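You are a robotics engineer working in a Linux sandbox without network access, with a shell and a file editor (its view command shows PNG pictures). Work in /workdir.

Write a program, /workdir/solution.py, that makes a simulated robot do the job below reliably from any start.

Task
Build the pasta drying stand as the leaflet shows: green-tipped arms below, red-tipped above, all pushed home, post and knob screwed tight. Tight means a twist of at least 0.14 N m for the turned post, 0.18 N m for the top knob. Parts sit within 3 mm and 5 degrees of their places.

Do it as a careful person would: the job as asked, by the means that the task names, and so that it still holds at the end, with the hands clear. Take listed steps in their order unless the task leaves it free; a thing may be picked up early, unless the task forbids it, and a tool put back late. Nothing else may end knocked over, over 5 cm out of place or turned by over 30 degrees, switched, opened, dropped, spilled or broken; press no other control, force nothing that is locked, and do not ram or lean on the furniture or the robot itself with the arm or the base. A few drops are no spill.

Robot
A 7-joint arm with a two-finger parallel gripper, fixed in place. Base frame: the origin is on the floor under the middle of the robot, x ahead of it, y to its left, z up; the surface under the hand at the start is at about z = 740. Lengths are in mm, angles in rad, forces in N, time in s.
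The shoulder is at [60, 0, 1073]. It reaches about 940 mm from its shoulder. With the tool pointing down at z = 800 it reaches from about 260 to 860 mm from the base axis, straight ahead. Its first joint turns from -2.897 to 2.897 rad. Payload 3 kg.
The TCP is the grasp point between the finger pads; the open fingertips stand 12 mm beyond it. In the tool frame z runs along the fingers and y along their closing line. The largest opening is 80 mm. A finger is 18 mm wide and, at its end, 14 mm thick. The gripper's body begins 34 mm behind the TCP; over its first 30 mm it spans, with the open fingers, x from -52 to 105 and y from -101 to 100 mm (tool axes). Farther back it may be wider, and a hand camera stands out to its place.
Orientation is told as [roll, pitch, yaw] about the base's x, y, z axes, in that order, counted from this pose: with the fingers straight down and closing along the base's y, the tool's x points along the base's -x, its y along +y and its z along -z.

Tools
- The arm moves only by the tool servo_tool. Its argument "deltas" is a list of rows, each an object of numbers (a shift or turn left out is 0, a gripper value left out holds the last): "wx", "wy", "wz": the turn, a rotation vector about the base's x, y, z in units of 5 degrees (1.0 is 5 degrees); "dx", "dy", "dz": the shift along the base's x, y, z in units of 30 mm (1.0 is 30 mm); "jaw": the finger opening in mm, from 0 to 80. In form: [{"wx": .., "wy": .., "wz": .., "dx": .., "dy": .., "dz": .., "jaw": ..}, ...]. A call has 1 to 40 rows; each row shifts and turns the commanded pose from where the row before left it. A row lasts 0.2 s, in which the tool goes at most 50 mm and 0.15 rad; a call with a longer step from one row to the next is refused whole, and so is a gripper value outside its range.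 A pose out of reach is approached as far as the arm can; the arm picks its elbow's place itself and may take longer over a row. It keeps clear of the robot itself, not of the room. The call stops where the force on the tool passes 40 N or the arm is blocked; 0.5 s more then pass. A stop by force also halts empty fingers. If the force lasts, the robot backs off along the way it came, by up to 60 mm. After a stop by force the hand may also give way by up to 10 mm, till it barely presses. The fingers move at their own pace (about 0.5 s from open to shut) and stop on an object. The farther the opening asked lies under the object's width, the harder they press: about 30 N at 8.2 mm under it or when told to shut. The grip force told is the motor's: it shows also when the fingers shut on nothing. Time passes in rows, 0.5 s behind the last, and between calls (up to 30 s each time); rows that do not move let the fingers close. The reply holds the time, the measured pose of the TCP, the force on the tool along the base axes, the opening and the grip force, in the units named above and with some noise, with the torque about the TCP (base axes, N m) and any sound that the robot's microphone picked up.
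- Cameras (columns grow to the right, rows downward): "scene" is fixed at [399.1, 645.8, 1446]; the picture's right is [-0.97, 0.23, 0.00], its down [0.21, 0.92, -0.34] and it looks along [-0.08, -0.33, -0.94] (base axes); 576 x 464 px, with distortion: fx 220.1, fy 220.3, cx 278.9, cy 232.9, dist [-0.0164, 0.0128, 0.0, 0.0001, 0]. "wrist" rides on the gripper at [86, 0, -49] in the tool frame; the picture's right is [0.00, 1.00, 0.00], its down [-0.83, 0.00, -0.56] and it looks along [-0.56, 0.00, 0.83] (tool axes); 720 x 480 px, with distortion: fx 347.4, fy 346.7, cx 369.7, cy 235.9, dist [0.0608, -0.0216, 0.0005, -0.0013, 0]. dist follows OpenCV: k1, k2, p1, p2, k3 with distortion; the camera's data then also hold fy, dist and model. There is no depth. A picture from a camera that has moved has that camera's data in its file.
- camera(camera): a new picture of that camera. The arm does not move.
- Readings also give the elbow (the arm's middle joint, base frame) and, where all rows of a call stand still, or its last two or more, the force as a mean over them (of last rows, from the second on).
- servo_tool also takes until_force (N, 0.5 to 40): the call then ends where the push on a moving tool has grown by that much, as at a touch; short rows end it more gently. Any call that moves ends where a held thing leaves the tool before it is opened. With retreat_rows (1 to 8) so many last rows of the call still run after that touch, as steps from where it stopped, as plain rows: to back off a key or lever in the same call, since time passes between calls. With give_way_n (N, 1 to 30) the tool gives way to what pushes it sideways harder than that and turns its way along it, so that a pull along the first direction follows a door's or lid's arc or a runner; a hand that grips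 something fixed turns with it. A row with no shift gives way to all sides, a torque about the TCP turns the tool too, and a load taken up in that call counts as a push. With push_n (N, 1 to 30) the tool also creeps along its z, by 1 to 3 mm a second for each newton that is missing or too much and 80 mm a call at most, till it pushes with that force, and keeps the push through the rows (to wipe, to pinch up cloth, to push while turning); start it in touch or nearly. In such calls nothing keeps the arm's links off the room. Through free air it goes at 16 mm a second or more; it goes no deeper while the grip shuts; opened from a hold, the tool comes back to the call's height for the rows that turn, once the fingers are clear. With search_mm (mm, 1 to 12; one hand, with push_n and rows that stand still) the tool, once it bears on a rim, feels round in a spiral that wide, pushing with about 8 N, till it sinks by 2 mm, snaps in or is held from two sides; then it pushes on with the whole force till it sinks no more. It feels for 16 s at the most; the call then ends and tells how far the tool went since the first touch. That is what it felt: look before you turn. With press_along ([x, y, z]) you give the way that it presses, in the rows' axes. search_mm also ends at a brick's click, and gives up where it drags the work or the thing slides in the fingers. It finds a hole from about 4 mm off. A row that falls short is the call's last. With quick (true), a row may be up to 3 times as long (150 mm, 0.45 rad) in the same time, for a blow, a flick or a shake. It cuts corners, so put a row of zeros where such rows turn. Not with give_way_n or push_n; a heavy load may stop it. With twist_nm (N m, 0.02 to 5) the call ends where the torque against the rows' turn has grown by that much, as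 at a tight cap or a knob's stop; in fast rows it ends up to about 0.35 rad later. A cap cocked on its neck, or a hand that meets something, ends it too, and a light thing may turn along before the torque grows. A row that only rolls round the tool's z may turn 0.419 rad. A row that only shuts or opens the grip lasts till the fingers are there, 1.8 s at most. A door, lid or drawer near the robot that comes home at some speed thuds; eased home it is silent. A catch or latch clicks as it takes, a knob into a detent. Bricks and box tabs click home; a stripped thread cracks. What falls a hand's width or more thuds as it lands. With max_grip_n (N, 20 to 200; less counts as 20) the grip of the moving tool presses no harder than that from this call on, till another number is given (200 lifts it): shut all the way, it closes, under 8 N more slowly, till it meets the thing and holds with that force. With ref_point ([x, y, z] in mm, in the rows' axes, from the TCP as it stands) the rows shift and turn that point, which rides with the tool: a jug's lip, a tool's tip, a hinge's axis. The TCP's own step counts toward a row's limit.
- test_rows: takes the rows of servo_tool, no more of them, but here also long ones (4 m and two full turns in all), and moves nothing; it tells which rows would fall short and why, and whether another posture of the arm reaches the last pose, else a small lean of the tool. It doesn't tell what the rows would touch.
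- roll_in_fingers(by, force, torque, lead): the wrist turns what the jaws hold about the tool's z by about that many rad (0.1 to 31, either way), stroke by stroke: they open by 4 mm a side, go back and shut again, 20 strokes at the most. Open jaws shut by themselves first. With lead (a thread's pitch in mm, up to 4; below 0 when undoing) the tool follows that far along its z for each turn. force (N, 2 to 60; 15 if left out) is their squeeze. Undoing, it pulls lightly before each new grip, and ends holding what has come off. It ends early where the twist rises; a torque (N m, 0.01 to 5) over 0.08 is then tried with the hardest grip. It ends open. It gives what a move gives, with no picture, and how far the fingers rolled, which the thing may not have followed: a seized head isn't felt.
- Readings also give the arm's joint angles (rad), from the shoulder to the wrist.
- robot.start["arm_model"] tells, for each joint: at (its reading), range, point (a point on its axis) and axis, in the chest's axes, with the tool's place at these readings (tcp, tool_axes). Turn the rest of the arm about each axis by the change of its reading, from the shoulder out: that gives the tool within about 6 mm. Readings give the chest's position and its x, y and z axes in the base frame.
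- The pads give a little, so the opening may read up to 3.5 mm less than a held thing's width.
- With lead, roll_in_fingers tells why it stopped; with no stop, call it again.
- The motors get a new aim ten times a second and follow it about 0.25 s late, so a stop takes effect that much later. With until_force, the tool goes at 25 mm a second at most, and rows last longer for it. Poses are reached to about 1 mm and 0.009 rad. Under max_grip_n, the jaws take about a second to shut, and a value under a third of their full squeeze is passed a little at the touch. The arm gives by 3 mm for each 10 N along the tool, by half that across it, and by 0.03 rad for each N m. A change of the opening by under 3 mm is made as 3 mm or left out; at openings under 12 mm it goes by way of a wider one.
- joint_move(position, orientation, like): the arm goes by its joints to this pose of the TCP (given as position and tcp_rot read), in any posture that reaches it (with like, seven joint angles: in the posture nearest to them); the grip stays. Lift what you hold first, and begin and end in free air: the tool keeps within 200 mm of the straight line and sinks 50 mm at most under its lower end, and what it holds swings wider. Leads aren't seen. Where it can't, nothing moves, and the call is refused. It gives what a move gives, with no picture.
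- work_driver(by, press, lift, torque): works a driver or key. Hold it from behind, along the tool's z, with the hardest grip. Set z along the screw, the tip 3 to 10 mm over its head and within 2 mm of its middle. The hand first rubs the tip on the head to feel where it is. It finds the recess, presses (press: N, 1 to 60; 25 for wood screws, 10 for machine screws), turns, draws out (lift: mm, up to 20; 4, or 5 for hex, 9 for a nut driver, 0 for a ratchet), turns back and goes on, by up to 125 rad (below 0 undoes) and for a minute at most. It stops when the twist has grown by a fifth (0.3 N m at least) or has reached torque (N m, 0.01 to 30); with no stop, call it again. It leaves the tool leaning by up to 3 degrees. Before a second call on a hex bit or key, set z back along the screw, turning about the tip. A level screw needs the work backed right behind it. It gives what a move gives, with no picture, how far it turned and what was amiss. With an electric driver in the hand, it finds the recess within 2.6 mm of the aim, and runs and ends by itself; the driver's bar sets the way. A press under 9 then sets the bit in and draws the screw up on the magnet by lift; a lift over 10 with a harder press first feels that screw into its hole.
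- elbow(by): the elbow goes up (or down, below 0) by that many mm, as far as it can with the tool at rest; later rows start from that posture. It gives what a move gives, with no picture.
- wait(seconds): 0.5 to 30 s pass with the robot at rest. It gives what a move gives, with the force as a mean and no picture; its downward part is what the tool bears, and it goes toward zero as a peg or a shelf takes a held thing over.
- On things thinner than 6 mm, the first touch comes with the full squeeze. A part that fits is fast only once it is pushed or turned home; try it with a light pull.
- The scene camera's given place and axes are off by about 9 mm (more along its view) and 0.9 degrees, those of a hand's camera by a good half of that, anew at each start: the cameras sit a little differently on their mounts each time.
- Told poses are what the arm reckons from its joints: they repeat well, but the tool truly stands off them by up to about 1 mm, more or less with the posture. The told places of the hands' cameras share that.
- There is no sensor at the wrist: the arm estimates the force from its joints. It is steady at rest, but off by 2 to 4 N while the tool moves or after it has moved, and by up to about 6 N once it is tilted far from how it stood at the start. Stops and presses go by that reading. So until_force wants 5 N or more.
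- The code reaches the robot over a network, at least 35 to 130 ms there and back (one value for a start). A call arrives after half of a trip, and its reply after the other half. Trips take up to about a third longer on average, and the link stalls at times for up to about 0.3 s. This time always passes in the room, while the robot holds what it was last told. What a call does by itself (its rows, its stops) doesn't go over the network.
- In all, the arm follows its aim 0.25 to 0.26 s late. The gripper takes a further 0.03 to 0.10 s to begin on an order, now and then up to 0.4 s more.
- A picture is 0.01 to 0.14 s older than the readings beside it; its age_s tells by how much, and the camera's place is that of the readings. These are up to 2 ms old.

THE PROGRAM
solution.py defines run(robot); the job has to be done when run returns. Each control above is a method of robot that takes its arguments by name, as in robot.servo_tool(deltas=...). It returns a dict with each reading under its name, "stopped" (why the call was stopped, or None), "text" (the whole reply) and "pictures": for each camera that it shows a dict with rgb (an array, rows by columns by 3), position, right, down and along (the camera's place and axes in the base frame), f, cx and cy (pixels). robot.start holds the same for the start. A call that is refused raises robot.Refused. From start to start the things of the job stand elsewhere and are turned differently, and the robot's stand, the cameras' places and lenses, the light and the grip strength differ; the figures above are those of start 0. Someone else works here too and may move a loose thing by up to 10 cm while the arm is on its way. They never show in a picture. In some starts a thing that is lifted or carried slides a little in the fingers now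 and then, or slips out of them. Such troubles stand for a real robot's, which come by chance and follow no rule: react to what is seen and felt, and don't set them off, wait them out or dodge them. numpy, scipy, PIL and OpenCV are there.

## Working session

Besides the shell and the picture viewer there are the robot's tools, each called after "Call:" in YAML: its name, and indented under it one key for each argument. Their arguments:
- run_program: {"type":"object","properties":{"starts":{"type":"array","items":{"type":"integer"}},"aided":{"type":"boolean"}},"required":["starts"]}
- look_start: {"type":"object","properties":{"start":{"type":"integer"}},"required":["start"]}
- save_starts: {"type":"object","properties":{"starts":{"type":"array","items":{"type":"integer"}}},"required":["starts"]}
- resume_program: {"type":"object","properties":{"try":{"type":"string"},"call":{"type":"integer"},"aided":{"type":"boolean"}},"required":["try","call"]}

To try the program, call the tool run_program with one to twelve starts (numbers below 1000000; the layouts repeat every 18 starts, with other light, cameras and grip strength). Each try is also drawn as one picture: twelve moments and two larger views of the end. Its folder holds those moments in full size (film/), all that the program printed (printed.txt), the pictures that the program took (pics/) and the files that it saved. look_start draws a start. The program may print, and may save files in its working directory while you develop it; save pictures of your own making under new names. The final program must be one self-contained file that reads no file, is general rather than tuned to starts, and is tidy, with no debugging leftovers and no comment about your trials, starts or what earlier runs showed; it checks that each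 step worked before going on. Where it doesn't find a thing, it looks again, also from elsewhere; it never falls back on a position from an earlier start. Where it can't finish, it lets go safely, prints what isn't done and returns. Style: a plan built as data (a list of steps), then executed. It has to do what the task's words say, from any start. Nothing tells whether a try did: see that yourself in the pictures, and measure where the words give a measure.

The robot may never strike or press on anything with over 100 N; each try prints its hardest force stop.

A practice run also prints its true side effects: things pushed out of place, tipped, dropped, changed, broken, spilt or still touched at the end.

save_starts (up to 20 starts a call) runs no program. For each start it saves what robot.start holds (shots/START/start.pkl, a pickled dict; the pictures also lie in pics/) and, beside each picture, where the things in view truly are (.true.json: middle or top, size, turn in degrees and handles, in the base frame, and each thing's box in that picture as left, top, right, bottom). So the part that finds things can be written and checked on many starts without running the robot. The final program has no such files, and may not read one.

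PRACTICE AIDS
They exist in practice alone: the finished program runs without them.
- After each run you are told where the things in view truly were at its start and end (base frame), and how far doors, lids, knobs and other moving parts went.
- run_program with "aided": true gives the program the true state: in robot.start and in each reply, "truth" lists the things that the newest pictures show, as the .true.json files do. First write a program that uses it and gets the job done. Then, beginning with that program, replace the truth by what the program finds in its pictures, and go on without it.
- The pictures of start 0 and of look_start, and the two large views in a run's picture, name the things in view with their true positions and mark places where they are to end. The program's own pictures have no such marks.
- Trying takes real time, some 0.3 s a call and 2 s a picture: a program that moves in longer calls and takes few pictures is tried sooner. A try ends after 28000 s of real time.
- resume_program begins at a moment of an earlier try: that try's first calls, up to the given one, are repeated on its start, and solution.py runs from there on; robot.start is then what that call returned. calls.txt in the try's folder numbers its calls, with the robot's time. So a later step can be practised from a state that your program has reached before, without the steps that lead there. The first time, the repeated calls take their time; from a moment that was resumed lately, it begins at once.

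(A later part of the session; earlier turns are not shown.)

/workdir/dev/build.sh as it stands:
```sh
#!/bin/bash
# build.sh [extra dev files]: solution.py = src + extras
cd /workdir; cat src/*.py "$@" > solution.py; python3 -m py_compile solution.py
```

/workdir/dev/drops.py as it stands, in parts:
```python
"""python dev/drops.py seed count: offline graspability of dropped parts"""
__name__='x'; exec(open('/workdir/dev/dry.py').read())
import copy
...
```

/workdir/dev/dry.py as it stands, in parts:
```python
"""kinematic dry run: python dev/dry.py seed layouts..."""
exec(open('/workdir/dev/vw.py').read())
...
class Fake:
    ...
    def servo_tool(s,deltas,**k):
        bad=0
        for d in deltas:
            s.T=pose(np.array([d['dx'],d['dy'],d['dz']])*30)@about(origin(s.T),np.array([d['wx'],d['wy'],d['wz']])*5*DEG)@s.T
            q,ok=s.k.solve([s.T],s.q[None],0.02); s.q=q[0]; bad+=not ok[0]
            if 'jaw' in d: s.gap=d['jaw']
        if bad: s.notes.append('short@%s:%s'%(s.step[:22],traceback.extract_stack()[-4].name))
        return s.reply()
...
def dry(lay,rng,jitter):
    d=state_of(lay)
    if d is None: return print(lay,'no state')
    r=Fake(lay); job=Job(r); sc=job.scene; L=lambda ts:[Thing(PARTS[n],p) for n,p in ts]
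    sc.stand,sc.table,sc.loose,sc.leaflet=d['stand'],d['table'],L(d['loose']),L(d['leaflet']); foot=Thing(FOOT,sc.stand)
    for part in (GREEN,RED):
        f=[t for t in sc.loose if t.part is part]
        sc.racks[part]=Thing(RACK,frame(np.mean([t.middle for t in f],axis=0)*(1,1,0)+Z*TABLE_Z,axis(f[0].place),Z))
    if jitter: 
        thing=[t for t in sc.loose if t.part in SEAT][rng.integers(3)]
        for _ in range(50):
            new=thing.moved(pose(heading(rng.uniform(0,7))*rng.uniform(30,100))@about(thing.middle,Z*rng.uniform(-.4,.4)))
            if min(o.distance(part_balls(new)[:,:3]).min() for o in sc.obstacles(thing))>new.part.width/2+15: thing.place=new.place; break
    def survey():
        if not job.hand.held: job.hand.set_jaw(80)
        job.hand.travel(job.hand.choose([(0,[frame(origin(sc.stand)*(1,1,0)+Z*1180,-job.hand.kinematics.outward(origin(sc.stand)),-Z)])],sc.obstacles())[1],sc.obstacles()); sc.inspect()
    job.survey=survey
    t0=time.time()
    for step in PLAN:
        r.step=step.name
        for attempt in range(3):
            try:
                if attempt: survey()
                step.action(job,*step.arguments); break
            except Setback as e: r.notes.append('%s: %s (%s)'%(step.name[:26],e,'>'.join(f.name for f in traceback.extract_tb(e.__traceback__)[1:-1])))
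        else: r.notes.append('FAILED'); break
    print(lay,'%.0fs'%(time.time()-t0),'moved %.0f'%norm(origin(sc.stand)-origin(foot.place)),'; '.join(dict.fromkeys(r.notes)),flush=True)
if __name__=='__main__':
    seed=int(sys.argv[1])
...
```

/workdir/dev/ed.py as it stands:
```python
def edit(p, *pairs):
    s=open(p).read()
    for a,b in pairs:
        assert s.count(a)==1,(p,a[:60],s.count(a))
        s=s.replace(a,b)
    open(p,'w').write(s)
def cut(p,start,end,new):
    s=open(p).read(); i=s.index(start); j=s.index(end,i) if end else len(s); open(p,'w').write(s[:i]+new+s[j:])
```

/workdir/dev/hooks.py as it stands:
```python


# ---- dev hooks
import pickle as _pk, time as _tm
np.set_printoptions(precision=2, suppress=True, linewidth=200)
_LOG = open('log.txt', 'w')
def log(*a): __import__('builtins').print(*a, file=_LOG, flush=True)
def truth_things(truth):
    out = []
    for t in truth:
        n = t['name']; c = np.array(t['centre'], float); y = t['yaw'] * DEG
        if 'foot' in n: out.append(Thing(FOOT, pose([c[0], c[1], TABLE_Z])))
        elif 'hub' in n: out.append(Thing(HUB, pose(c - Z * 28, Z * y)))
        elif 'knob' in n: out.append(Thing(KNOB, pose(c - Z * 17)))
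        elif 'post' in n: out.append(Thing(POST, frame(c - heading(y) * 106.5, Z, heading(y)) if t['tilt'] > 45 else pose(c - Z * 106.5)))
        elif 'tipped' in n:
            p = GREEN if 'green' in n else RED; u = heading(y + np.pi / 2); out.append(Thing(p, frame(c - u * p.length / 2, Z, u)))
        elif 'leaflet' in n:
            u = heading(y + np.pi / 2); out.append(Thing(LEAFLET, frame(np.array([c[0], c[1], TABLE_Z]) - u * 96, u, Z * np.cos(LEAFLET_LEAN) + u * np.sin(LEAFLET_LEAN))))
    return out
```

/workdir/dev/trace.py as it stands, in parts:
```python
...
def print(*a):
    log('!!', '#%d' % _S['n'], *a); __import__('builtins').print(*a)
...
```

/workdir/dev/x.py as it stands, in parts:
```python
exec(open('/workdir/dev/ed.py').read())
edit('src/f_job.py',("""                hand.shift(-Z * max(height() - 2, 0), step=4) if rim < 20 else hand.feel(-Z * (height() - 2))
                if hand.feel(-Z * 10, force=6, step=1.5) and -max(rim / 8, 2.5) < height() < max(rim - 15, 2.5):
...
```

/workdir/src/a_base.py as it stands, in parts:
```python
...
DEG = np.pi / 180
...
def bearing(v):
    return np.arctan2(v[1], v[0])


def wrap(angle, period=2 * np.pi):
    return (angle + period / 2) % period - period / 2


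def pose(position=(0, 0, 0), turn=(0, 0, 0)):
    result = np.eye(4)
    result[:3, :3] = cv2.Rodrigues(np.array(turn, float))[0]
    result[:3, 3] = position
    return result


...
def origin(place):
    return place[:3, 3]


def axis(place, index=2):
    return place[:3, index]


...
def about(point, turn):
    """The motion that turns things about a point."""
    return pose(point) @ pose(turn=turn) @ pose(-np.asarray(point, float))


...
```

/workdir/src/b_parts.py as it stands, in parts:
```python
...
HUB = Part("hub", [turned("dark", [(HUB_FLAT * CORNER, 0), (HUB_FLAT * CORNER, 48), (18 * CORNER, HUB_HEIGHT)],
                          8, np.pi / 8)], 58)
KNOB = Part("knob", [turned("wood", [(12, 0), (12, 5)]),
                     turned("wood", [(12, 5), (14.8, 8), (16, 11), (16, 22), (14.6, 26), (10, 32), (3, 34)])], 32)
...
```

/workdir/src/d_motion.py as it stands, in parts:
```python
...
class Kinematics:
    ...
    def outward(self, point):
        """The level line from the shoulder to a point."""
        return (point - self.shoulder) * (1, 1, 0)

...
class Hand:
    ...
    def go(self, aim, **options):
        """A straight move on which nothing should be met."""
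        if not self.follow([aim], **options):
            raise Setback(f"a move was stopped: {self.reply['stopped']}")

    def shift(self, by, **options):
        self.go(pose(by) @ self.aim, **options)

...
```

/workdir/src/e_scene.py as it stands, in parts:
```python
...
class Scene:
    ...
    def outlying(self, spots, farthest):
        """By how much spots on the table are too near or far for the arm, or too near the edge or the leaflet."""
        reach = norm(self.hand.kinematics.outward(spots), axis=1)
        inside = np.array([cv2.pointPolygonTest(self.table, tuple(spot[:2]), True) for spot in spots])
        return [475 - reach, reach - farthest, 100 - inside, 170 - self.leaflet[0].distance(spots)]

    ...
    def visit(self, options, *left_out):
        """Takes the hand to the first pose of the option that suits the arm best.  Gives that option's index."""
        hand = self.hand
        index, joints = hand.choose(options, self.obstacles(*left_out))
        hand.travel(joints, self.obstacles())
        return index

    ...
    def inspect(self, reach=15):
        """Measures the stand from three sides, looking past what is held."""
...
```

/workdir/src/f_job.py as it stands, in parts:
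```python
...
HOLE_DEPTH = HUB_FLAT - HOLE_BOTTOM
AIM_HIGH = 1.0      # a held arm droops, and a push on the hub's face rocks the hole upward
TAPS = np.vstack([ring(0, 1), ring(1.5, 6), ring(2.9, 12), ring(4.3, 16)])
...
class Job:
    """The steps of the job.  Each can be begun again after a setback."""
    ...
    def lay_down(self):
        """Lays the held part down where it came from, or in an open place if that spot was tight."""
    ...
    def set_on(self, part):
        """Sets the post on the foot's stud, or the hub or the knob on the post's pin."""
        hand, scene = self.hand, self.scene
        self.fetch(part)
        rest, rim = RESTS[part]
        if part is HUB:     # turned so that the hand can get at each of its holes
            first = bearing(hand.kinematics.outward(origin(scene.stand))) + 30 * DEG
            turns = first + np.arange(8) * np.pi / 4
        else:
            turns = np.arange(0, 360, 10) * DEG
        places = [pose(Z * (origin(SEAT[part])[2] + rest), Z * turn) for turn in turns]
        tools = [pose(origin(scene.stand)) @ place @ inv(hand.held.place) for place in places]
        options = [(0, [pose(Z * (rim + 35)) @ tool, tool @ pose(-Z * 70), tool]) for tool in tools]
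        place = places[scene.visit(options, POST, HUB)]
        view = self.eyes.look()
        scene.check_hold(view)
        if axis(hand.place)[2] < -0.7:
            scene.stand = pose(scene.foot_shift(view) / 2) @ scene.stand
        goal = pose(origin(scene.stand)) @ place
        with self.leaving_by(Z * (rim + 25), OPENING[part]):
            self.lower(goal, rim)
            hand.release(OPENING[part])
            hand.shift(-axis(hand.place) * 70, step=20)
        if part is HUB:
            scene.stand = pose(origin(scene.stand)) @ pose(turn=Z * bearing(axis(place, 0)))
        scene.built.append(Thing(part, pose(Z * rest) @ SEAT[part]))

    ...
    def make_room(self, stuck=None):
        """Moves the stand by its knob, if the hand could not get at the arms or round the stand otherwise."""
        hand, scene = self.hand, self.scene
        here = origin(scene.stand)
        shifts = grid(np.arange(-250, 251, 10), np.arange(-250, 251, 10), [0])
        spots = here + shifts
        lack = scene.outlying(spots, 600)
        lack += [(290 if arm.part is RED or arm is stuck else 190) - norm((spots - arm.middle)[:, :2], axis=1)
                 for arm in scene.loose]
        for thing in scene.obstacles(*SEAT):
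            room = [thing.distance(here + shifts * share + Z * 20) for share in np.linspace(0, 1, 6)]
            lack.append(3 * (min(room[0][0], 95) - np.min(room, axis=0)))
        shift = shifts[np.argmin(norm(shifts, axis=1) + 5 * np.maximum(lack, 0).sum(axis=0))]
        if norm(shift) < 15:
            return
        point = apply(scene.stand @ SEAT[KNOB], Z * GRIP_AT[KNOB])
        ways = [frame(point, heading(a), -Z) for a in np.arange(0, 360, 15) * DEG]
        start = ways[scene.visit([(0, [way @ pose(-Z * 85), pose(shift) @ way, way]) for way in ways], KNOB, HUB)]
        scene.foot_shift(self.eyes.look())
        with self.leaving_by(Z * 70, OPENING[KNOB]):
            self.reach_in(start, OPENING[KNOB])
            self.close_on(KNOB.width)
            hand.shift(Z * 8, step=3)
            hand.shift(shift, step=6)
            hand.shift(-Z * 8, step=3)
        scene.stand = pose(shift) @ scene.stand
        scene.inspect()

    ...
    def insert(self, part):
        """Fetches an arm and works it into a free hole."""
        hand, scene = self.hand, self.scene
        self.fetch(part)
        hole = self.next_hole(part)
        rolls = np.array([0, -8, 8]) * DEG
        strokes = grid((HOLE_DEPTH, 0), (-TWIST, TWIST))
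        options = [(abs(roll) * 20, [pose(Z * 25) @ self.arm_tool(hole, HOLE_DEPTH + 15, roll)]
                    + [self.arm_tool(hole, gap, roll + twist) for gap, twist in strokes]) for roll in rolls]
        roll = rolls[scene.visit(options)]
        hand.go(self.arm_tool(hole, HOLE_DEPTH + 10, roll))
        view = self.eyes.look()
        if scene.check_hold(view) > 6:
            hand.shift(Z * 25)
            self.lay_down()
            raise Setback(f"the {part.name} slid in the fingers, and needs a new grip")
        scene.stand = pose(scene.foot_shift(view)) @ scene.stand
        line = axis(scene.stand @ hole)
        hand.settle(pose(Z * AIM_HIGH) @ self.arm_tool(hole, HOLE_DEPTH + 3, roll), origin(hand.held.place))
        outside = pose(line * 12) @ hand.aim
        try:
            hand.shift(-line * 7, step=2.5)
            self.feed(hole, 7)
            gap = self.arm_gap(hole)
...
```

```bash
cd /workdir && python3 - <<'EOF'
exec(open('dev/ed.py').read())
edit('src/f_job.py',
 ("AIM_HIGH = 1.0 ", "HOLE_BEARING = 41 * DEG     # from the line of reach: then no hole lies where the wrist's last joint ends\nAIM_HIGH = 1.0 "),
 ("AIM_HIGH = 1.0      # a held", "AIM_HIGH = 1.0              # a held"),
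 ("""        if part is HUB:     # turned so that the hand can get at each of its holes
            first = bearing(hand.kinematics.outward(origin(scene.stand))) + 30 * DEG
            turns = first + np.arange(8) * np.pi / 4
""", """        if part is HUB:
            turns = bearing(hand.kinematics.outward(origin(scene.stand))) + HOLE_BEARING + np.arange(8) * np.pi / 4
"""),
 ('"""Moves the stand by its knob, if the hand could not get at the arms or round the stand otherwise."""',
  '"""Moves and turns the stand by its knob, if the hand could not get at the arms or the holes otherwise."""'),
 ("""        if norm(shift) < 15:
            return
""", """        turn = bearing(hand.kinematics.outward(here + shift)) + HOLE_BEARING - bearing(axis(scene.stand, 0))
        turn = wrap(turn, np.pi / 4)
        if norm(shift) < 15 and abs(turn) < 4 * DEG:
            return
        motion = pose(shift) @ about(here, Z * turn)
"""),
 ("[way @ pose(-Z * 85), pose(shift) @ way, way]) for way in ways], KNOB, HUB)]", "[way @ pose(-Z * 85), motion @ way, way]) for way in ways], KNOB, HUB)]"),
 ("            hand.shift(shift, step=6)\n", "            hand.go(motion @ hand.aim, step=6, swing=0.03)\n"),
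 ("        scene.stand = pose(shift) @ scene.stand\n        scene.inspect()", "        scene.stand = motion @ scene.stand\n        scene.inspect()"),
 ("        roll = rolls[scene.visit(options)]\n", """        try:
            roll = rolls[scene.visit(options)]
        except NoRoom:
            self.lay_down()
            self.make_room()
            raise
"""))
edit('dev/dry.py',
 ("        else: r.notes.append('FAILED'); break\n", """        else: r.notes.append('FAILED'); break
        if jitter and step.action in (Job.tighten,Job.make_room): sc.stand=pose([*rng.uniform(-6,6,2),0])@sc.stand@pose(turn=Z*rng.uniform(-6,3)*DEG)
"""))
EOF
awk 'length>120' src/*.py | wc -l; dev/build.sh dev/hooks.py dev/trace.py; cat dev/env.py | head -5
(timeout 560 python3 dev/dry.py 0 > /tmp/a.txt 2>&1 & timeout 560 python3 dev/dry.py 5 > /tmp/b.txt 2>&1; wait); cut -c1-260 /tmp/a.txt /tmp/b.txt
```

```text
0
import glob, os, pickle, sys
_src=''.join(open(f).read() for f in sorted(glob.glob('/workdir/src/*.py')))
exec(compile(_src,'src','exec'))
exec(open('/workdir/dev/hooks.py').read().replace("open('log.txt', 'w')","sys.stdout"))
DATA={int(d.split('start')[1].split('/')[0]):d for d in sorted(glob.glob('/workdir/runs/02[12]_start*/data.pkl'))}
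0 12s moved 22 
1 12s moved 30 
2 12s moved 177 
3 12s moved 0 
4 12s moved 22 
5 12s moved 0 
6 12s moved 64 
7 12s moved 64 
8 12s moved 0 
9 11s moved 0 
10 13s moved 41 
11 12s moved 0 
12 13s moved 120 
13 12s moved 82 
14 12s moved 100 
15 12s moved 108 
16 12s moved 72 short@push red-tipped arm 1 :insert; short@push red-tipped arm 1 :finish_feed
17 12s moved 36 
0 12s moved 23 
1 12s moved 28 
2 12s moved 186 
3 12s moved 19 
4 12s moved 27 
5 12s moved 7 
6 12s moved 69 
7 12s moved 62 
8 12s moved 10 
9 12s moved 6 
10 12s moved 43 
11 12s moved 15 
12 13s moved 124 
13 12s moved 74 
14 12s moved 109 
15 12s moved 115 
16 12s moved 71 
17 12s moved 36 short@push red-tipped arm 1 :insert
```

```bash
cd /workdir && cat > dev/t_short.py <<'EOF'
import sys
sys.argv=['x']
src=open('/workdir/dev/dry.py').read().replace("if __name__=='__main__':","if False:").replace("bad+=not ok[0]\n","bad+=not ok[0]\n            if 'red-tipped arm 1' in s.step and abs(d['wx'])+abs(d['wy'])>.3: TR.append((np.round(s.q,2).tolist(),int(ok[0])))\n")
TR=[]
exec(src)
for lay,seed in ((16,0),(17,5)):
    TR.clear(); dry(lay,np.random.default_rng(seed*100+lay),seed)
    first=[i for i,t in enumerate(TR) if not t[1]]; print(len(TR),first)
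    for t in TR[:first[0]+3][-16:]: print(t)
EOF
timeout 200 python3 dev/t_short.py
```

```text
16 13s moved 72 short@push red-tipped arm 1 :insert; short@push red-tipped arm 1 :finish_feed
72 [10, 24, 39, 53, 67]
([-1.28, -0.22, 1.84, 2.32, 0.31, 0.86, 1.63], 1)
([-1.34, -0.3, 1.88, 2.26, 0.39, 0.99, 1.56], 1)
([-1.4, -0.37, 1.92, 2.19, 0.44, 1.11, 1.52], 1)
([-1.46, -0.43, 1.95, 2.12, 0.48, 1.23, 1.48], 1)
([-1.39, -0.36, 1.91, 2.2, 0.43, 1.09, 1.52], 1)
([-1.32, -0.28, 1.87, 2.28, 0.37, 0.95, 1.58], 1)
([-1.24, -0.19, 1.82, 2.35, 0.27, 0.81, 1.66], 1)
([-1.16, -0.07, 1.74, 2.42, 0.1, 0.67, 1.79], 1)
([-1.14, 0.09, 1.71, 2.48, -0.24, 0.56, 2.04], 1)
([-1.62, 0.05, 2.18, 2.54, -0.25, 0.43, 2.06], 1)
([-2.29, 0.04, 2.84, 2.59, -0.26, 0.3, 2.06], 0)
([-2.27, 0.03, 2.84, 2.54, -0.18, 0.42, 2.0], 1)
([-2.26, 0.02, 2.84, 2.49, -0.08, 0.54, 1.92], 1)
17 12s moved 36 short@push red-tipped arm 1 :insert
72 [9]
([-0.97, -0.14, 2.22, 2.29, 0.19, 0.84, 1.78], 1)
([-0.99, -0.2, 2.22, 2.23, 0.25, 0.96, 1.73], 1)
([-1.02, -0.25, 2.23, 2.17, 0.31, 1.07, 1.68], 1)
([-1.05, -0.31, 2.24, 2.1, 0.35, 1.18, 1.64], 1)
([-1.01, -0.25, 2.23, 2.18, 0.3, 1.05, 1.69], 1)
([-0.98, -0.18, 2.21, 2.25, 0.24, 0.92, 1.74], 1)
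([-0.95, -0.12, 2.2, 2.32, 0.16, 0.8, 1.8], 1)
([-0.93, -0.07, 2.2, 2.39, 0.06, 0.67, 1.87], 1)
([-0.92, -0.03, 2.19, 2.45, -0.05, 0.55, 1.97], 1)
([-0.65, -0.01, 1.91, 2.5, -0.16, 0.43, 2.06], 0)
([-0.15, -0.11, 1.43, 2.56, -0.04, 0.3, 1.99], 1)
([-0.18, -0.04, 1.45, 2.51, -0.1, 0.43, 2.01], 1)
```

```bash
cd /workdir && sed -i 's/return \[475 - reach,/return [530 - reach,/' src/e_scene.py && sed -i "s/'moved %.0f'%norm(origin(sc.stand)-origin(foot.place)),/'moved %.0f'%norm(origin(sc.stand)-origin(foot.place)),'reach %.0f'%norm(r.k.outward(origin(sc.stand))),/" dev/dry.py
(timeout 570 sh -c 'python3 dev/dry.py 0; python3 dev/dry.py 6' > /tmp/a.txt 2>&1 & timeout 570 sh -c 'python3 dev/dry.py 5; python3 dev/dry.py 7' > /tmp/b.txt 2>&1; wait); head -18 /tmp/a.txt | cut -c1-200;  cat /tmp/a.txt /tmp/b.txt | wc -l; (tail -n +19 /tmp/a.txt; cat /tmp/b.txt) | awk 'NF>6' | cut -c1-260
```

```text
0 12s moved 22 reach 567 
1 12s moved 30 reach 568 
2 12s moved 177 reach 601 
3 12s moved 0 reach 581 
4 12s moved 60 reach 534 
5 11s moved 0 reach 579 
6 12s moved 64 reach 576 
7 12s moved 100 reach 531 
8 12s moved 22 reach 530 
9 11s moved 0 reach 529 
10 13s moved 82 reach 530 
11 12s moved 0 reach 520 
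12 13s moved 161 reach 530 
13 12s moved 82 reach 589 
14 12s moved 151 reach 533 
15 12s moved 108 reach 596 
16 12s moved 120 reach 530 
17 13s moved 89 reach 532 
72
```

```bash
cd /workdir && dev/build.sh dev/hooks.py dev/trace.py && cp -r src bak/src_047
```

```text
(no output)
```

Call:
run_program:
  starts: [305,322,318,313,308,316]

```text
start 305: the program ran to its end; ended at 1454 s after 748 calls; force stops 0; side effects: none; picture: runs/047_start305/film.png
truly, at the start (base frame, mm): marble foot middle [288.0, 380.0, 758.0], turned -90.0 degrees; arm hub middle [575.0, 372.0, 768.0], turned -98.0 degrees; long green-tipped arm middle [86.0, 713.0, 764.0], turned -45.0 degrees; long green-tipped arm middle [116.0, 683.0, 764.0], turned -45.0 degrees; long green-tipped arm middle [146.0, 653.0, 764.0], turned -45.0 degrees; long green-tipped arm middle [175.0, 624.0, 764.0], turned -45.0 degrees; short red-tipped arm middle [553.0, 246.0, 764.0], turned -45.0 degrees; short red-tipped arm middle [583.0, 216.0, 764.0], turned -45.0 degrees; short red-tipped arm middle [612.0, 187.0, 764.0], turned -45.0 degrees; short red-tipped arm middle [642.0, 157.0, 764.0], turned -45.0 degrees; turned post middle [-9.0, 748.0, 758.0], turned 76.0 degrees; top knob middle [326.0, 549.0, 757.0], turned -126.0 degrees
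truly, at the end (base frame, mm): marble foot middle [500.0, 355.0, 758.0], turned -69.0 degrees; arm hub middle [501.0, 356.0, 935.0], turned -58.0 degrees; long green-tipped arm middle [450.0, 433.0, 918.0], turned 33.0 degrees; long green-tipped arm middle [423.0, 304.0, 919.0], turned 124.0 degrees; long green-tipped arm middle [579.0, 405.0, 918.0], turned -58.0 degrees; long green-tipped arm middle [550.0, 277.0, 919.0], turned -148.0 degrees; short red-tipped arm middle [430.0, 373.0, 943.0], turned 76.0 degrees; short red-tipped arm middle [517.0, 426.0, 943.0], turned -13.0 degrees; short red-tipped arm middle [572.0, 339.0, 943.0], turned -103.0 degrees; short red-tipped arm middle [485.0, 285.0, 943.0], turned 168.0 degrees; turned post middle [500.0, 355.0, 869.0], turned 111.0 degrees; top knob middle [500.0, 355.0, 980.0], turned -92.0 degrees; leaflet middle [615.0, 645.0, 873.0], turned -53.0 degrees
Setback in 'set the knob on the pin': the fingers closed to 0 mm on a thing 32 mm wide
Setback in 'push red-tipped arm 3 home': a red-tipped arm is missing from its hole
Setback in 'push red-tipped arm 4 home': no red-tipped arm is to be seen
Setback in 'push red-tipped arm 4 home': the hand cannot get at a red-tipped arm
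The stand is built.

start 322: the program ran to its end; ended at 1461 s after 748 calls; force stops 0; side effects: none; picture: runs/047_start322/film.png
truly, at the start (base frame, mm): marble foot middle [466.0, 109.0, 758.0], turned -151.0 degrees; arm hub middle [626.0, -54.0, 768.0], turned 170.0 degrees; long green-tipped arm middle [565.0, 543.0, 764.0], turned -90.0 degrees; long green-tipped arm middle [565.0, 501.0, 764.0], turned -90.0 degrees; long green-tipped arm middle [565.0, 459.0, 764.0], turned -90.0 degrees; long green-tipped arm middle [565.0, 417.0, 764.0], turned -90.0 degrees; short red-tipped arm middle [565.0, -117.0, 764.0], turned -90.0 degrees; short red-tipped arm middle [565.0, -159.0, 764.0], turned -90.0 degrees; short red-tipped arm middle [565.0, -201.0, 764.0], turned -90.0 degrees; short red-tipped arm middle [565.0, -243.0, 764.0], turned -90.0 degrees; turned post middle [629.0, 56.0, 758.0], turned -135.0 degrees; top knob middle [606.0, 324.0, 757.0], turned 43.0 degrees
truly, at the end (base frame, mm): marble foot middle [567.0, 170.0, 758.0], turned -151.0 degrees; arm hub middle [567.0, 169.0, 935.0], turned -169.0 degrees; long green-tipped arm middle [550.0, 260.0, 921.0], turned 11.0 degrees; long green-tipped arm middle [658.0, 187.0, 921.0], turned -79.0 degrees; long green-tipped arm middle [476.0, 152.0, 921.0], turned 101.0 degrees; long green-tipped arm middle [585.0, 79.0, 921.0], turned -169.0 degrees; short red-tipped arm middle [607.0, 230.0, 943.0], turned -125.0 degrees; short red-tipped arm middle [507.0, 211.0, 943.0], turned -127.0 degrees; short red-tipped arm middle [627.0, 128.0, 943.0], turned -125.0 degrees; short red-tipped arm middle [526.0, 109.0, 943.0], turned 146.0 degrees; turned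 post middle [567.0, 170.0, 869.0], turned 90.0 degrees; top knob middle [567.0, 170.0, 980.0], turned 20.0 degrees
Setback in 'slide the hub onto the pin': the hub slipped out of the fingers
Setback in 'push red-tipped arm 2 home': the arm missed its hole
Setback in 'push red-tipped arm 2 home': the arm missed its hole
Setback in 'push red-tipped arm 2 home': the red-tipped arm slipped out of the fingers
Setback in 'push red-tipped arm 2 home': the arm missed its hole
The stand is built.

start 318: the program ran to its end; ended at 1195 s after 585 calls; force stops 0; side effects: none; picture: runs/047_start318/film.png
truly, at the start (base frame, mm): marble foot middle [275.0, 316.0, 758.0], turned 118.0 degrees; arm hub middle [535.0, 495.0, 768.0], turned 31.0 degrees; long green-tipped arm middle [51.0, 748.0, 764.0], turned -45.0 degrees; long green-tipped arm middle [80.0, 718.0, 764.0], turned -45.0 degrees; long green-tipped arm middle [110.0, 689.0, 764.0], turned -45.0 degrees; long green-tipped arm middle [140.0, 659.0, 764.0], turned -45.0 degrees; short red-tipped arm middle [518.0, 282.0, 764.0], turned -45.0 degrees; short red-tipped arm middle [547.0, 252.0, 764.0], turned -45.0 degrees; short red-tipped arm middle [577.0, 222.0, 764.0], turned -45.0 degrees; short red-tipped arm middle [607.0, 192.0, 764.0], turned -45.0 degrees; turned post middle [95.0, 452.0, 758.0], turned 147.0 degrees; top knob middle [467.0, 361.0, 757.0], turned 38.0 degrees
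truly, at the end (base frame, mm): marble foot middle [295.0, 475.0, 758.0], turned 122.0 degrees; arm hub middle [295.0, 475.0, 935.0], turned 57.0 degrees; long green-tipped arm middle [217.0, 525.0, 921.0], turned 57.0 degrees; long green-tipped arm middle [346.0, 553.0, 922.0], turned -33.0 degrees; long green-tipped arm middle [244.0, 397.0, 919.0], turned 147.0 degrees; long green-tipped arm middle [373.0, 425.0, 920.0], turned -123.0 degrees; short red-tipped arm middle [280.0, 546.0, 943.0], turned 13.0 degrees; short red-tipped arm middle [224.0, 460.0, 943.0], turned 102.0 degrees; short red-tipped arm middle [366.0, 490.0, 943.0], turned -78.0 degrees; short red-tipped arm middle [311.0, 404.0, 943.0], turned -168.0 degrees; turned post middle [295.0, 475.0, 869.0], turned 154.0 degrees; top knob middle [295.0, 475.0, 980.0], turned 38.0 degrees
The stand is built.

start 313: the program ran to its end; ended at 1444 s after 771 calls; force stops 0; side effects: none; picture: runs/047_start313/film.png
truly, at the start (base frame, mm): marble foot middle [213.0, 411.0, 758.0], turned -61.0 degrees; arm hub middle [329.0, 551.0, 768.0], turned 21.0 degrees; long green-tipped arm middle [-20.0, 819.0, 764.0], turned -45.0 degrees; long green-tipped arm middle [10.0, 789.0, 764.0], turned -45.0 degrees; long green-tipped arm middle [40.0, 759.0, 764.0], turned -45.0 degrees; long green-tipped arm middle [69.0, 730.0, 764.0], turned -45.0 degrees; short red-tipped arm middle [447.0, 352.0, 764.0], turned -45.0 degrees; short red-tipped arm middle [477.0, 322.0, 764.0], turned -45.0 degrees; short red-tipped arm middle [506.0, 293.0, 764.0], turned -45.0 degrees; short red-tipped arm middle [536.0, 263.0, 764.0], turned -45.0 degrees; turned post middle [182.0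, 712.0, 758.0], turned 67.0 degrees; top knob middle [283.0, 620.0, 757.0], turned 157.0 degrees
truly, at the end (base frame, mm): marble foot middle [205.0, 512.0, 758.0], turned -59.0 degrees; arm hub middle [204.0, 512.0, 935.0], turned 24.0 degrees; long green-tipped arm middle [167.0, 596.0, 919.0], turned 24.0 degrees; long green-tipped arm middle [120.0, 473.0, 921.0], turned 114.0 degrees; long green-tipped arm middle [289.0, 549.0, 918.0], turned -66.0 degrees; long green-tipped arm middle [242.0, 426.0, 920.0], turned -156.0 degrees; short red-tipped arm middle [136.0, 538.0, 943.0], turned 68.0 degrees; short red-tipped arm middle [230.0, 580.0, 943.0], turned -21.0 degrees; short red-tipped arm middle [179.0, 443.0, 943.0], turned 160.0 degrees; short red-tipped arm middle [272.0, 485.0, 943.0], turned -111.0 degrees; turned post middle [205.0, 512.0, 869.0], turned -24.0 degrees; top knob middle [205.0, 512.0, 980.0], turned 145.0 degrees
Setback in 'stand the post on the foot's stud': the post slipped out of the fingers
Setback in 'slide the hub onto the pin': the fingers closed to 0 mm on a thing 58 mm wide
Setback in 'push red-tipped arm 4 home': the red-tipped arm slid in the fingers, and needs a new grip
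Setback in 'push red-tipped arm 4 home': the arm missed its hole
The stand is built.

start 308: the program ran to its end; ended at 1146 s after 571 calls; force stops 0; side effects: none; picture: runs/047_start308/film.png
truly, at the start (base frame, mm): marble foot middle [470.0, 500.0, 758.0], turned -43.0 degrees; arm hub middle [393.0, 333.0, 768.0], turned 11.0 degrees; long green-tipped arm middle [51.0, 819.0, 764.0], turned -45.0 degrees; long green-tipped arm middle [80.0, 789.0, 764.0], turned -45.0 degrees; long green-tipped arm middle [110.0, 759.0, 764.0], turned -45.0 degrees; long green-tipped arm middle [140.0, 730.0, 764.0], turned -45.0 degrees; short red-tipped arm middle [518.0, 352.0, 764.0], turned -45.0 degrees; short red-tipped arm middle [547.0, 323.0, 764.0], turned -45.0 degrees; short red-tipped arm middle [577.0, 293.0, 764.0], turned -45.0 degrees; short red-tipped arm middle [607.0, 263.0, 764.0], turned -45.0 degrees; turned post middle [280.0, 413.0, 758.0], turned 4.0 degrees; top knob middle [353.0, 601.0, 757.0], turned -153.0 degrees
truly, at the end (base frame, mm): marble foot middle [296.0, 550.0, 758.0], turned -32.0 degrees; arm hub middle [296.0, 550.0, 935.0], turned 14.0 degrees; long green-tipped arm middle [274.0, 640.0, 922.0], turned 14.0 degrees; long green-tipped arm middle [206.0, 528.0, 921.0], turned 104.0 degrees; long green-tipped arm middle [385.0, 575.0, 921.0], turned -74.0 degrees; long green-tipped arm middle [320.0, 461.0, 921.0], turned -165.0 degrees; short red-tipped arm middle [234.0, 588.0, 943.0], turned 59.0 degrees; short red-tipped arm middle [333.0, 613.0, 943.0], turned -31.0 degrees; short red-tipped arm middle [259.0, 488.0, 943.0], turned 149.0 degrees; short red-tipped arm middle [359.0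, 514.0, 943.0], turned -120.0 degrees; turned post middle [296.0, 550.0, 869.0], turned 171.0 degrees; top knob middle [296.0, 550.0, 980.0], turned -157.0 degrees; leaflet middle [563.0, 700.0, 873.0], turned -45.0 degrees
The stand is built.

start 316: the program ran to its end; ended at 1688 s after 905 calls; force stops 0; side effects: none; picture: runs/047_start316/film.png
truly, at the start (base frame, mm): marble foot middle [327.0, 364.0, 758.0], turned -35.0 degrees; arm hub middle [382.0, 542.0, 768.0], turned -57.0 degrees; long green-tipped arm middle [122.0, 748.0, 764.0], turned -45.0 degrees; long green-tipped arm middle [151.0, 718.0, 764.0], turned -45.0 degrees; long green-tipped arm middle [181.0, 689.0, 764.0], turned -45.0 degrees; long green-tipped arm middle [211.0, 659.0, 764.0], turned -45.0 degrees; short red-tipped arm middle [588.0, 281.0, 764.0], turned -45.0 degrees; short red-tipped arm middle [618.0, 252.0, 764.0], turned -45.0 degrees; short red-tipped arm middle [648.0, 222.0, 764.0], turned -45.0 degrees; short red-tipped arm middle [677.0, 192.0, 764.0], turned -45.0 degrees; turned post middle [313.0, 588.0, 758.0], turned -132.0 degrees; top knob middle [550.0, 355.0, 757.0], turned 43.0 degrees
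truly, at the end (base frame, mm): marble foot middle [348.0, 475.0, 758.0], turned -30.0 degrees; arm hub middle [347.0, 475.0, 935.0], turned -32.0 degrees; long green-tipped arm middle [269.0, 524.0, 920.0], turned 58.0 degrees; long green-tipped arm middle [397.0, 553.0, 920.0], turned -32.0 degrees; long green-tipped arm middle [291.0, 390.0, 916.0], turned 146.0 degrees; long green-tipped arm middle [427.0, 425.0, 919.0], turned -122.0 degrees; short red-tipped arm middle [333.0, 546.0, 943.0], turned 11.0 degrees; short red-tipped arm middle [276.0, 460.0, 943.0], turned 101.0 degrees; short red-tipped arm middle [418.0, 492.0, 943.0], turned -76.0 degrees; short red-tipped arm middle [366.0, 404.0, 943.0], turned -164.0 degrees; turned post middle [348.0, 475.0, 869.0], turned 118.0 degrees; top knob middle [348.0, 475.0, 980.0], turned 17.0 degrees
Setback in 'set the knob on the pin': the fingers closed to 0 mm on a thing 32 mm wide
Setback in 'push green-tipped arm 1 home': the arm missed its hole
Setback in 'push green-tipped arm 4 home': the arm missed its hole
Setback in 'push red-tipped arm 1 home': the red-tipped arm slid in the fingers, and needs a new grip
Setback in 'check that all the arms are still home': there is no room for the hand
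Setback in 'check that all the arms are still home': there is no room for the hand
Setback in 'check that all the arms are still home': there is no room for the hand
Setback in 'check that all the arms are still home': there is no room for the hand
Setback in 'check that all the arms are still home': there is no room for the hand
Setback in 'check that all the arms are still home': there is no room for the hand
Setback in 'check that all the arms are still home': there is no room for the hand
Setback in 'check that all the arms are still home': there is no room for the hand
Setback in 'check that all the arms are still home': there is no room for the hand
Not done: check that all the arms are still home
```

```bash
cd /workdir; awk '/== make room/{f=1} f' runs/047_start316/log.txt | grep -vE "sweep|survey|inspect|locate" | sed -e 's/ unseen//; s/true gap None.*//; s/foot None.*//' | cut -c1-170 | head -125
```

```text
== make room round the stand #268 t 676.7
   foot #270 {'br': 1.0} shift [-0.9, 1.4] F [1.0, 0.6, 0.4]
   stand 3 {'br': 0.85, 'wo': 0.9, 'da': 0.89} [336.7, 453.3]
== push green-tipped arm 1 home #291 t 713.8
   hover #293 green [-86.0, 0.0, 0.0] lean [0.0, 0.0, -1.0] open 26 cost 0
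   hold #305 {'wo': 0.9, 'gr': 0.99} end [-86.1, -0.0, -0.3] seen [-85.7, 0.8, -4.4] pitch -2.0 gap 11.0 24.1
   hold #312 {'wo': 0.7, 'gr': 1.0} end [-86.1, -0.0, -0.3] seen [-86.1, 0.7, 2.4] pitch -0.0 gap 11.0 24.2
   foot #312 {'br': 0.99} shift [-0.2, 0.4] F [0.9, 0.4, 0.1]
   hold #321 {'wo': 0.69, 'gr': 0.99} end [-86.1, 0.0, 2.4] seen [-85.6, 0.6, -4.4] pitch -4.7 gap 11.0 24.2
   foot #321 {'br': 0.69} shift [-3.0, 3.9] F [4.7, -1.9, 0.1]
   x arm_gap #321 {'br': 0.69}
!! #324 Setback in 'push green-tipped arm 1 home': the arm missed its hole
   stand 3 {'br': 0.78, 'wo': 0.82, 'da': 0.9} [336.6, 454.8]
   hold #343 {'wo': 0.77, 'gr': 0.98} end [-85.6, 0.0, -4.4] seen [-88.2, 1.0, 2.1] pitch 3.8 gap 10.7 24.5
   foot #343 {'br': 0.98} shift [0.2, 0.1] F [0.1, 0.6, 1.5]
   hold #352 {'wo': 0.66, 'gr': 0.98} end [-88.2, 0.0, 2.1] seen [-86.5, 1.0, 2.4] pitch 0.0 gap 10.7 23.8
   foot #352 {'br': 0.98} shift [-0.2, -0.1] F [1.1, 0.4, -1.9]
   arm_gap 11.5
   stand 1 {'wo': 0.97, 'gr': 0.94} [335.9, 456.0]
   gauge #359 {'wo': 0.97, 'gr': 0.99} gap 0.9 
== push green-tipped arm 2 home #359 t 822.8
   hover #361 green [-86.0, 0.0, 0.0] lean [0.0, 0.0, -1.0] open 26 cost 0
   hold #371 {'wo': 0.93, 'gr': 0.98} end [-86.2, -0.0, -0.6] seen [-85.1, 0.5, 0.5] pitch -0.0 gap 11.0 23.7
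   hold #378 {'wo': 0.79, 'gr': 0.99} end [-86.2, -0.0, -0.6] seen [-85.5, 0.4, 1.2] pitch 0.0 gap 11.0 24.2
   foot #378 {'br': 0.97} shift [1.1, -1.7] F [-1.5, 0.6, 0.6]
   hold #387 {'wo': 0.66, 'gr': 0.99} end [-86.2, 0.0, -0.6] seen [-85.3, 1.0, 0.4] pitch 0.0 gap 11.0 24.4
   foot #387 {'br': 0.98} shift [0.1, 0.1] F [-1.5, -3.6, 0.4]
   arm_gap 11.8
   stand 1 {'wo': 0.99, 'gr': 0.77} [336.7, 454.4]
   gauge #394 {'wo': 0.97, 'gr': 1.0} gap 1.5 
== push green-tipped arm 3 home #394 t 878.3
   hover #395 green [-86.0, -0.0, 0.0] lean [0.0, 0.0, -1.0] open 26 cost 0
   hold #403 {'wo': 0.87, 'gr': 0.99} end [-86.2, -0.0, 0.2] seen [-85.7, 0.8, 1.2] pitch 0.0 gap 11.0 24.0
   hold #410 {'wo': 0.78, 'gr': 0.98} end [-86.2, -0.0, 0.2] seen [-86.1, 0.7, 1.9] pitch 0.0 gap 11.0 23.8
   foot #410 {'br': 0.88} shift [-0.5, 0.3] F [0.7, 0.6, 0.5]
   hold #419 {'wo': 0.63, 'gr': 0.98} end [-86.2, 0.0, 0.2] seen [-86.0, 1.3, 1.0] pitch -0.0 gap 11.0 24.0
   foot #419 {'br': 0.79} shift [0.2, 0.2] F [1.6, 2.3, -0.3]
   arm_gap 10.2
   stand 1 {'wo': 0.97, 'gr': 0.89} [334.8, 454.3]
   gauge #426 {'wo': 0.99, 'gr': 1.0} gap -0.2 
== push green-tipped arm 4 home #426 t 928.0
   hover #427 green [-86.0, 0.0, 0.0] lean [0.0, 0.0, -1.0] open 26 cost 0
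   hold #436 {'wo': 0.92, 'gr': 0.97} end [-86.1, -0.0, 0.1] seen [-85.1, 0.7, 1.2] pitch 0.0 gap 11.0 23.3
   hold #443 {'wo': 0.7, 'gr': 0.97} end [-86.1, -0.0, 0.1] seen [-85.4, 0.8, 3.1] pitch 0.0 gap 10.7 23.6
   foot #443 {'br': 0.98} shift [1.2, 0.5] F [0.4, 0.4, 0.4]
   hold #452 {'wo': 0.74, 'gr': 0.96} end [-86.1, 0.0, 3.1] seen [-81.0, 0.6, -6.2] pitch -7.3 gap 11.0 23.3
   foot #452 {'br': 0.98} shift [2.2, 0.1] F [-3.1, 2.9, -2.7]
   x arm_gap #452 {'br': 0.98}
!! #455 Setback in 'push green-tipped arm 4 home': the arm missed its hole
   stand 3 {'wo': 0.64, 'gr': 0.46} [337.1, 456.9]
   hold #474 {'wo': 0.82, 'gr': 0.96} end [-81.0, 0.0, -6.2] seen [-83.4, 1.1, 3.5] pitch 6.7 gap 10.7 24.3
   foot #474 {'br': 0.97} shift [-0.6, -0.2] F [0.4, 0.7, -0.3]
   hold #478 {'wo': 0.76, 'gr': 0.94} end [-83.4, 0.0, 3.5] seen [-83.4, 1.2, 3.0] pitch 0.0 gap 10.7 24.3
   foot #478 {'br': 0.98} shift [0.6, -0.4] F [-1.7, 0.5, -1.1]
   arm_gap 10.8
   stand 1 {'wo': 0.6, 'gr': 0.48} [336.0, 454.5]
   gauge #485 {'wo': 0.97, 'gr': 0.95} gap -0.6 
== push red-tipped arm 1 home #485 t 1036.2
   hover #488 red-t [-82.0, 0.0, 0.0] lean [0.0, 0.0, -1.0] open 26 cost 0
   hold #497 {'re': 0.93, 'wo': 0.8} end [-82.4, 0.0, -0.2] seen [-81.3, 0.6, -0.3] pitch -0.0 gap 11.0 23.7
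   hold #504 {'re': 0.94, 'wo': 0.64} end [-82.4, 0.0, -0.2] seen [-79.4, 1.0, 33.3] pitch 14.4 gap 10.7 23.9
     #511 servo_tool {'until_force': 8} p [603.3, 295.2, 775.6] F [-0.3, -0.1, 2.7] T [0.14, -0.18, 0.24] gap 10.7 [] stopped in row 6: the force on the tool  []
   laid #513 [589.0, 281.0, 763.0]
!! #513 Setback in 'push red-tipped arm 1 home': the red-tipped arm slid in the fingers, and needs a new grip
   stand 3 {'wo': 0.72, 'gr': 0.41} [336.9, 455.8]
   hover #528 red-t [-82.0, 0.0, 0.0] lean [0.0, 0.0, -1.0] open 26 cost 0
   hold #540 {'re': 0.95, 'wo': 0.83} end [-81.5, 0.0, -0.0] seen [-80.3, 0.7, 0.2] pitch -0.0 gap 11.0 24.5
   hold #547 {'re': 0.86, 'wo': 0.77} end [-81.5, 0.0, -0.0] seen [-81.0, 0.6, 0.7] pitch 0.0 gap 11.0 25.0
   foot #547 {'br': 0.9} shift [0.1, -0.5] F [-0.4, 0.0, 0.2]
   hold #551 {'re': 0.87, 'wo': 0.78} end [-81.5, 0.0, -0.0] seen [-81.4, 1.0, 0.7] pitch -0.0 gap 11.0 23.8
   foot #551 {'br': 0.89} shift [-0.3, -0.3] F [1.1, -0.2, -0.2]
   arm_gap 10.2
   stand 1 {'re': 0.09, 'wo': 0.72, 'gr': 0.71} [334.9, 453.9]
   gauge #558 {'re': 0.98, 'wo': 0.88} gap -0.3 
== push red-tipped arm 2 home #558 t 1154.7
   hover #560 red-t [-82.0, 0.0, 0.0] lean [0.0, 0.0, -1.0] open 26 cost 0
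   hold #572 {'re': 0.98, 'wo': 0.81} end [-81.7, 0.0, 0.1] seen [-80.7, 1.0, 0.7] pitch -0.0 gap 11.0 24.1
   hold #579 {'re': 0.87, 'wo': 0.77} end [-81.7, 0.0, 0.1] seen [-81.3, 0.8, 1.2] pitch 0.0 gap 11.0 23.9
   foot #579 {'br': 0.98} shift [1.2, 0.6] F [0.1, 0.4, 0.7]
   hold #588 {'re': 0.84, 'wo': 0.8} end [-81.7, 0.0, 0.1] seen [-81.1, 0.3, 2.4] pitch -0.0 gap 10.7 23.8
   foot #588 {'br': 0.98} shift [0.2, 0.5] F [-0.4, 0.3, -0.6]
   arm_gap 11.1
   stand 1 {'re': 0.12, 'wo': 0.81, 'gr': 0.79} [335.4, 454.9]
   gauge #595 {'re': 1.0} gap -1.0 
== push red-tipped arm 3 home #595 t 1212.0
   hover #597 red-t [-82.0, -0.0, 0.0] lean [0.0, 0.0, -1.0] open 26 cost 0
   hold #609 {'re': 0.95, 'wo': 0.81} end [-82.5, 0.0, 0.7] seen [-81.4, 0.6, 1.0] pitch 0.0 gap 11.0 23.9
   hold #616 {'re': 0.86, 'wo': 0.69} end [-82.5, 0.0, 0.7] seen [-81.9, 1.0, 6.8] pitch 3.2 gap 11.0 23.8
   foot #616 {'br': 0.88} shift [-0.2, 1.7] F [-0.6, 0.8, 0.3]
   hold #621 {'re': 0.83, 'wo': 0.6} end [-81.9, 0.0, 6.8] seen [-82.7, 1.1, 7.2] pitch -0.0 gap 11.0 24.7
   foot #621 {'br': 0.86} shift [-0.0, 0.1] F [0.4, 1.0, -0.2]
   arm_gap 10.2
   stand 1 {'re': 0.78, 'wo': 0.71, 'gr': 0.39} [333.7, 456.8]
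   gauge #628 {'re': 0.99, 'wo': 0.78} gap 0.7 
== push red-tipped arm 4 home #628 t 1267.7
   hover #629 red-t [-82.0, 0.0, 0.0] lean [0.0, 0.0, -1.0] open 26 cost 0
   hold #637 {'re': 0.89, 'wo': 0.93} end [-82.2, -0.0, -0.0] seen [-81.4, 0.5, 0.4] pitch -0.0 gap 11.0 24.2
   hold #645 {'re': 0.95, 'wo': 0.85} end [-82.2, -0.0, -0.0] seen [-82.0, 0.4, 0.9] pitch 0.0 gap 11.0 23.3
   foot #645 {'br': 1.0} shift [2.6, -0.8] F [1.2, -0.8, 0.1]
   hold #653 {'re': 0.91, 'wo': 0.82} end [-82.2, 0.0, -0.0] seen [-82.4, 0.6, 1.0] pitch 0.0 gap 11.0 23.9
   foot #653 {'br': 0.99} shift [0.0, -0.1] F [0.8, 0.1, -0.7]
   arm_gap 10.8
   stand 1 {'re': 0.66, 'wo': 0.74, 'gr': 0.23} [335.7, 456.8]
   gauge #660 {'re': 1.0} gap -0.4 
== check that the post and the knob are still tight #660 t 1318.6
   foot #662 {'br': 0.98} shift [-0.2, 0.2] F [1.7, -0.1, -1.1]
   twist #677 0.38
   twist #688 0.33
   stand 3 {'re': 0.47, 'wo': 0.76, 'gr': 0.47} [336.0, 455.8]
== check that all the arms are still home #696 t 1362.5
   stand 1 {'re': 0.34, 'wo': 0.66, 'gr': 0.32} [335.0, 457.2]
   gauge #699 {'wo': 0.98, 'gr': 1.0} gap 1.1 
   stand 1 {'re': 0.5, 'wo': 0.76, 'gr': 0.52} [336.1, 455.6]
   gauge #702 {'wo': 0.97, 'gr': 1.0} gap 1.7 
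   stand 1 {'re': 0.39, 'wo': 0.74, 'gr': 0.46} [339.7, 462.5]
   gauge #720 {'wo': 0.97, 'gr': 1.0} gap 4.8 
   stand 1 {'re': 0.49, 'wo': 0.67, 'gr': 0.1} [347.4, 474.0]
   gauge #740 {'wo': 0.97, 'gr': 1.0} gap 8.6 
!! #740 Setback in 'check that all the arms are still home': there is no room for the hand
   stand 3 {'re': 0.39, 'wo': 0.65, 'gr': 0.39} [347.1, 474.2]
   stand 1 {'re': 0.45, 'wo': 0.75, 'gr': 0.5} [346.5, 475.5]
   gauge #758 {'wo': 0.97, 'gr': 1.0} gap 1.2 
   stand 1 {'re': 0.51, 'wo': 0.64, 'gr': 0.15} [347.4, 474.0]
   gauge #761 {'wo': 0.99, 'gr': 1.0} gap 8.6 
!! #761 Setback in 'check that all the arms are still home': there is no room for the hand
```

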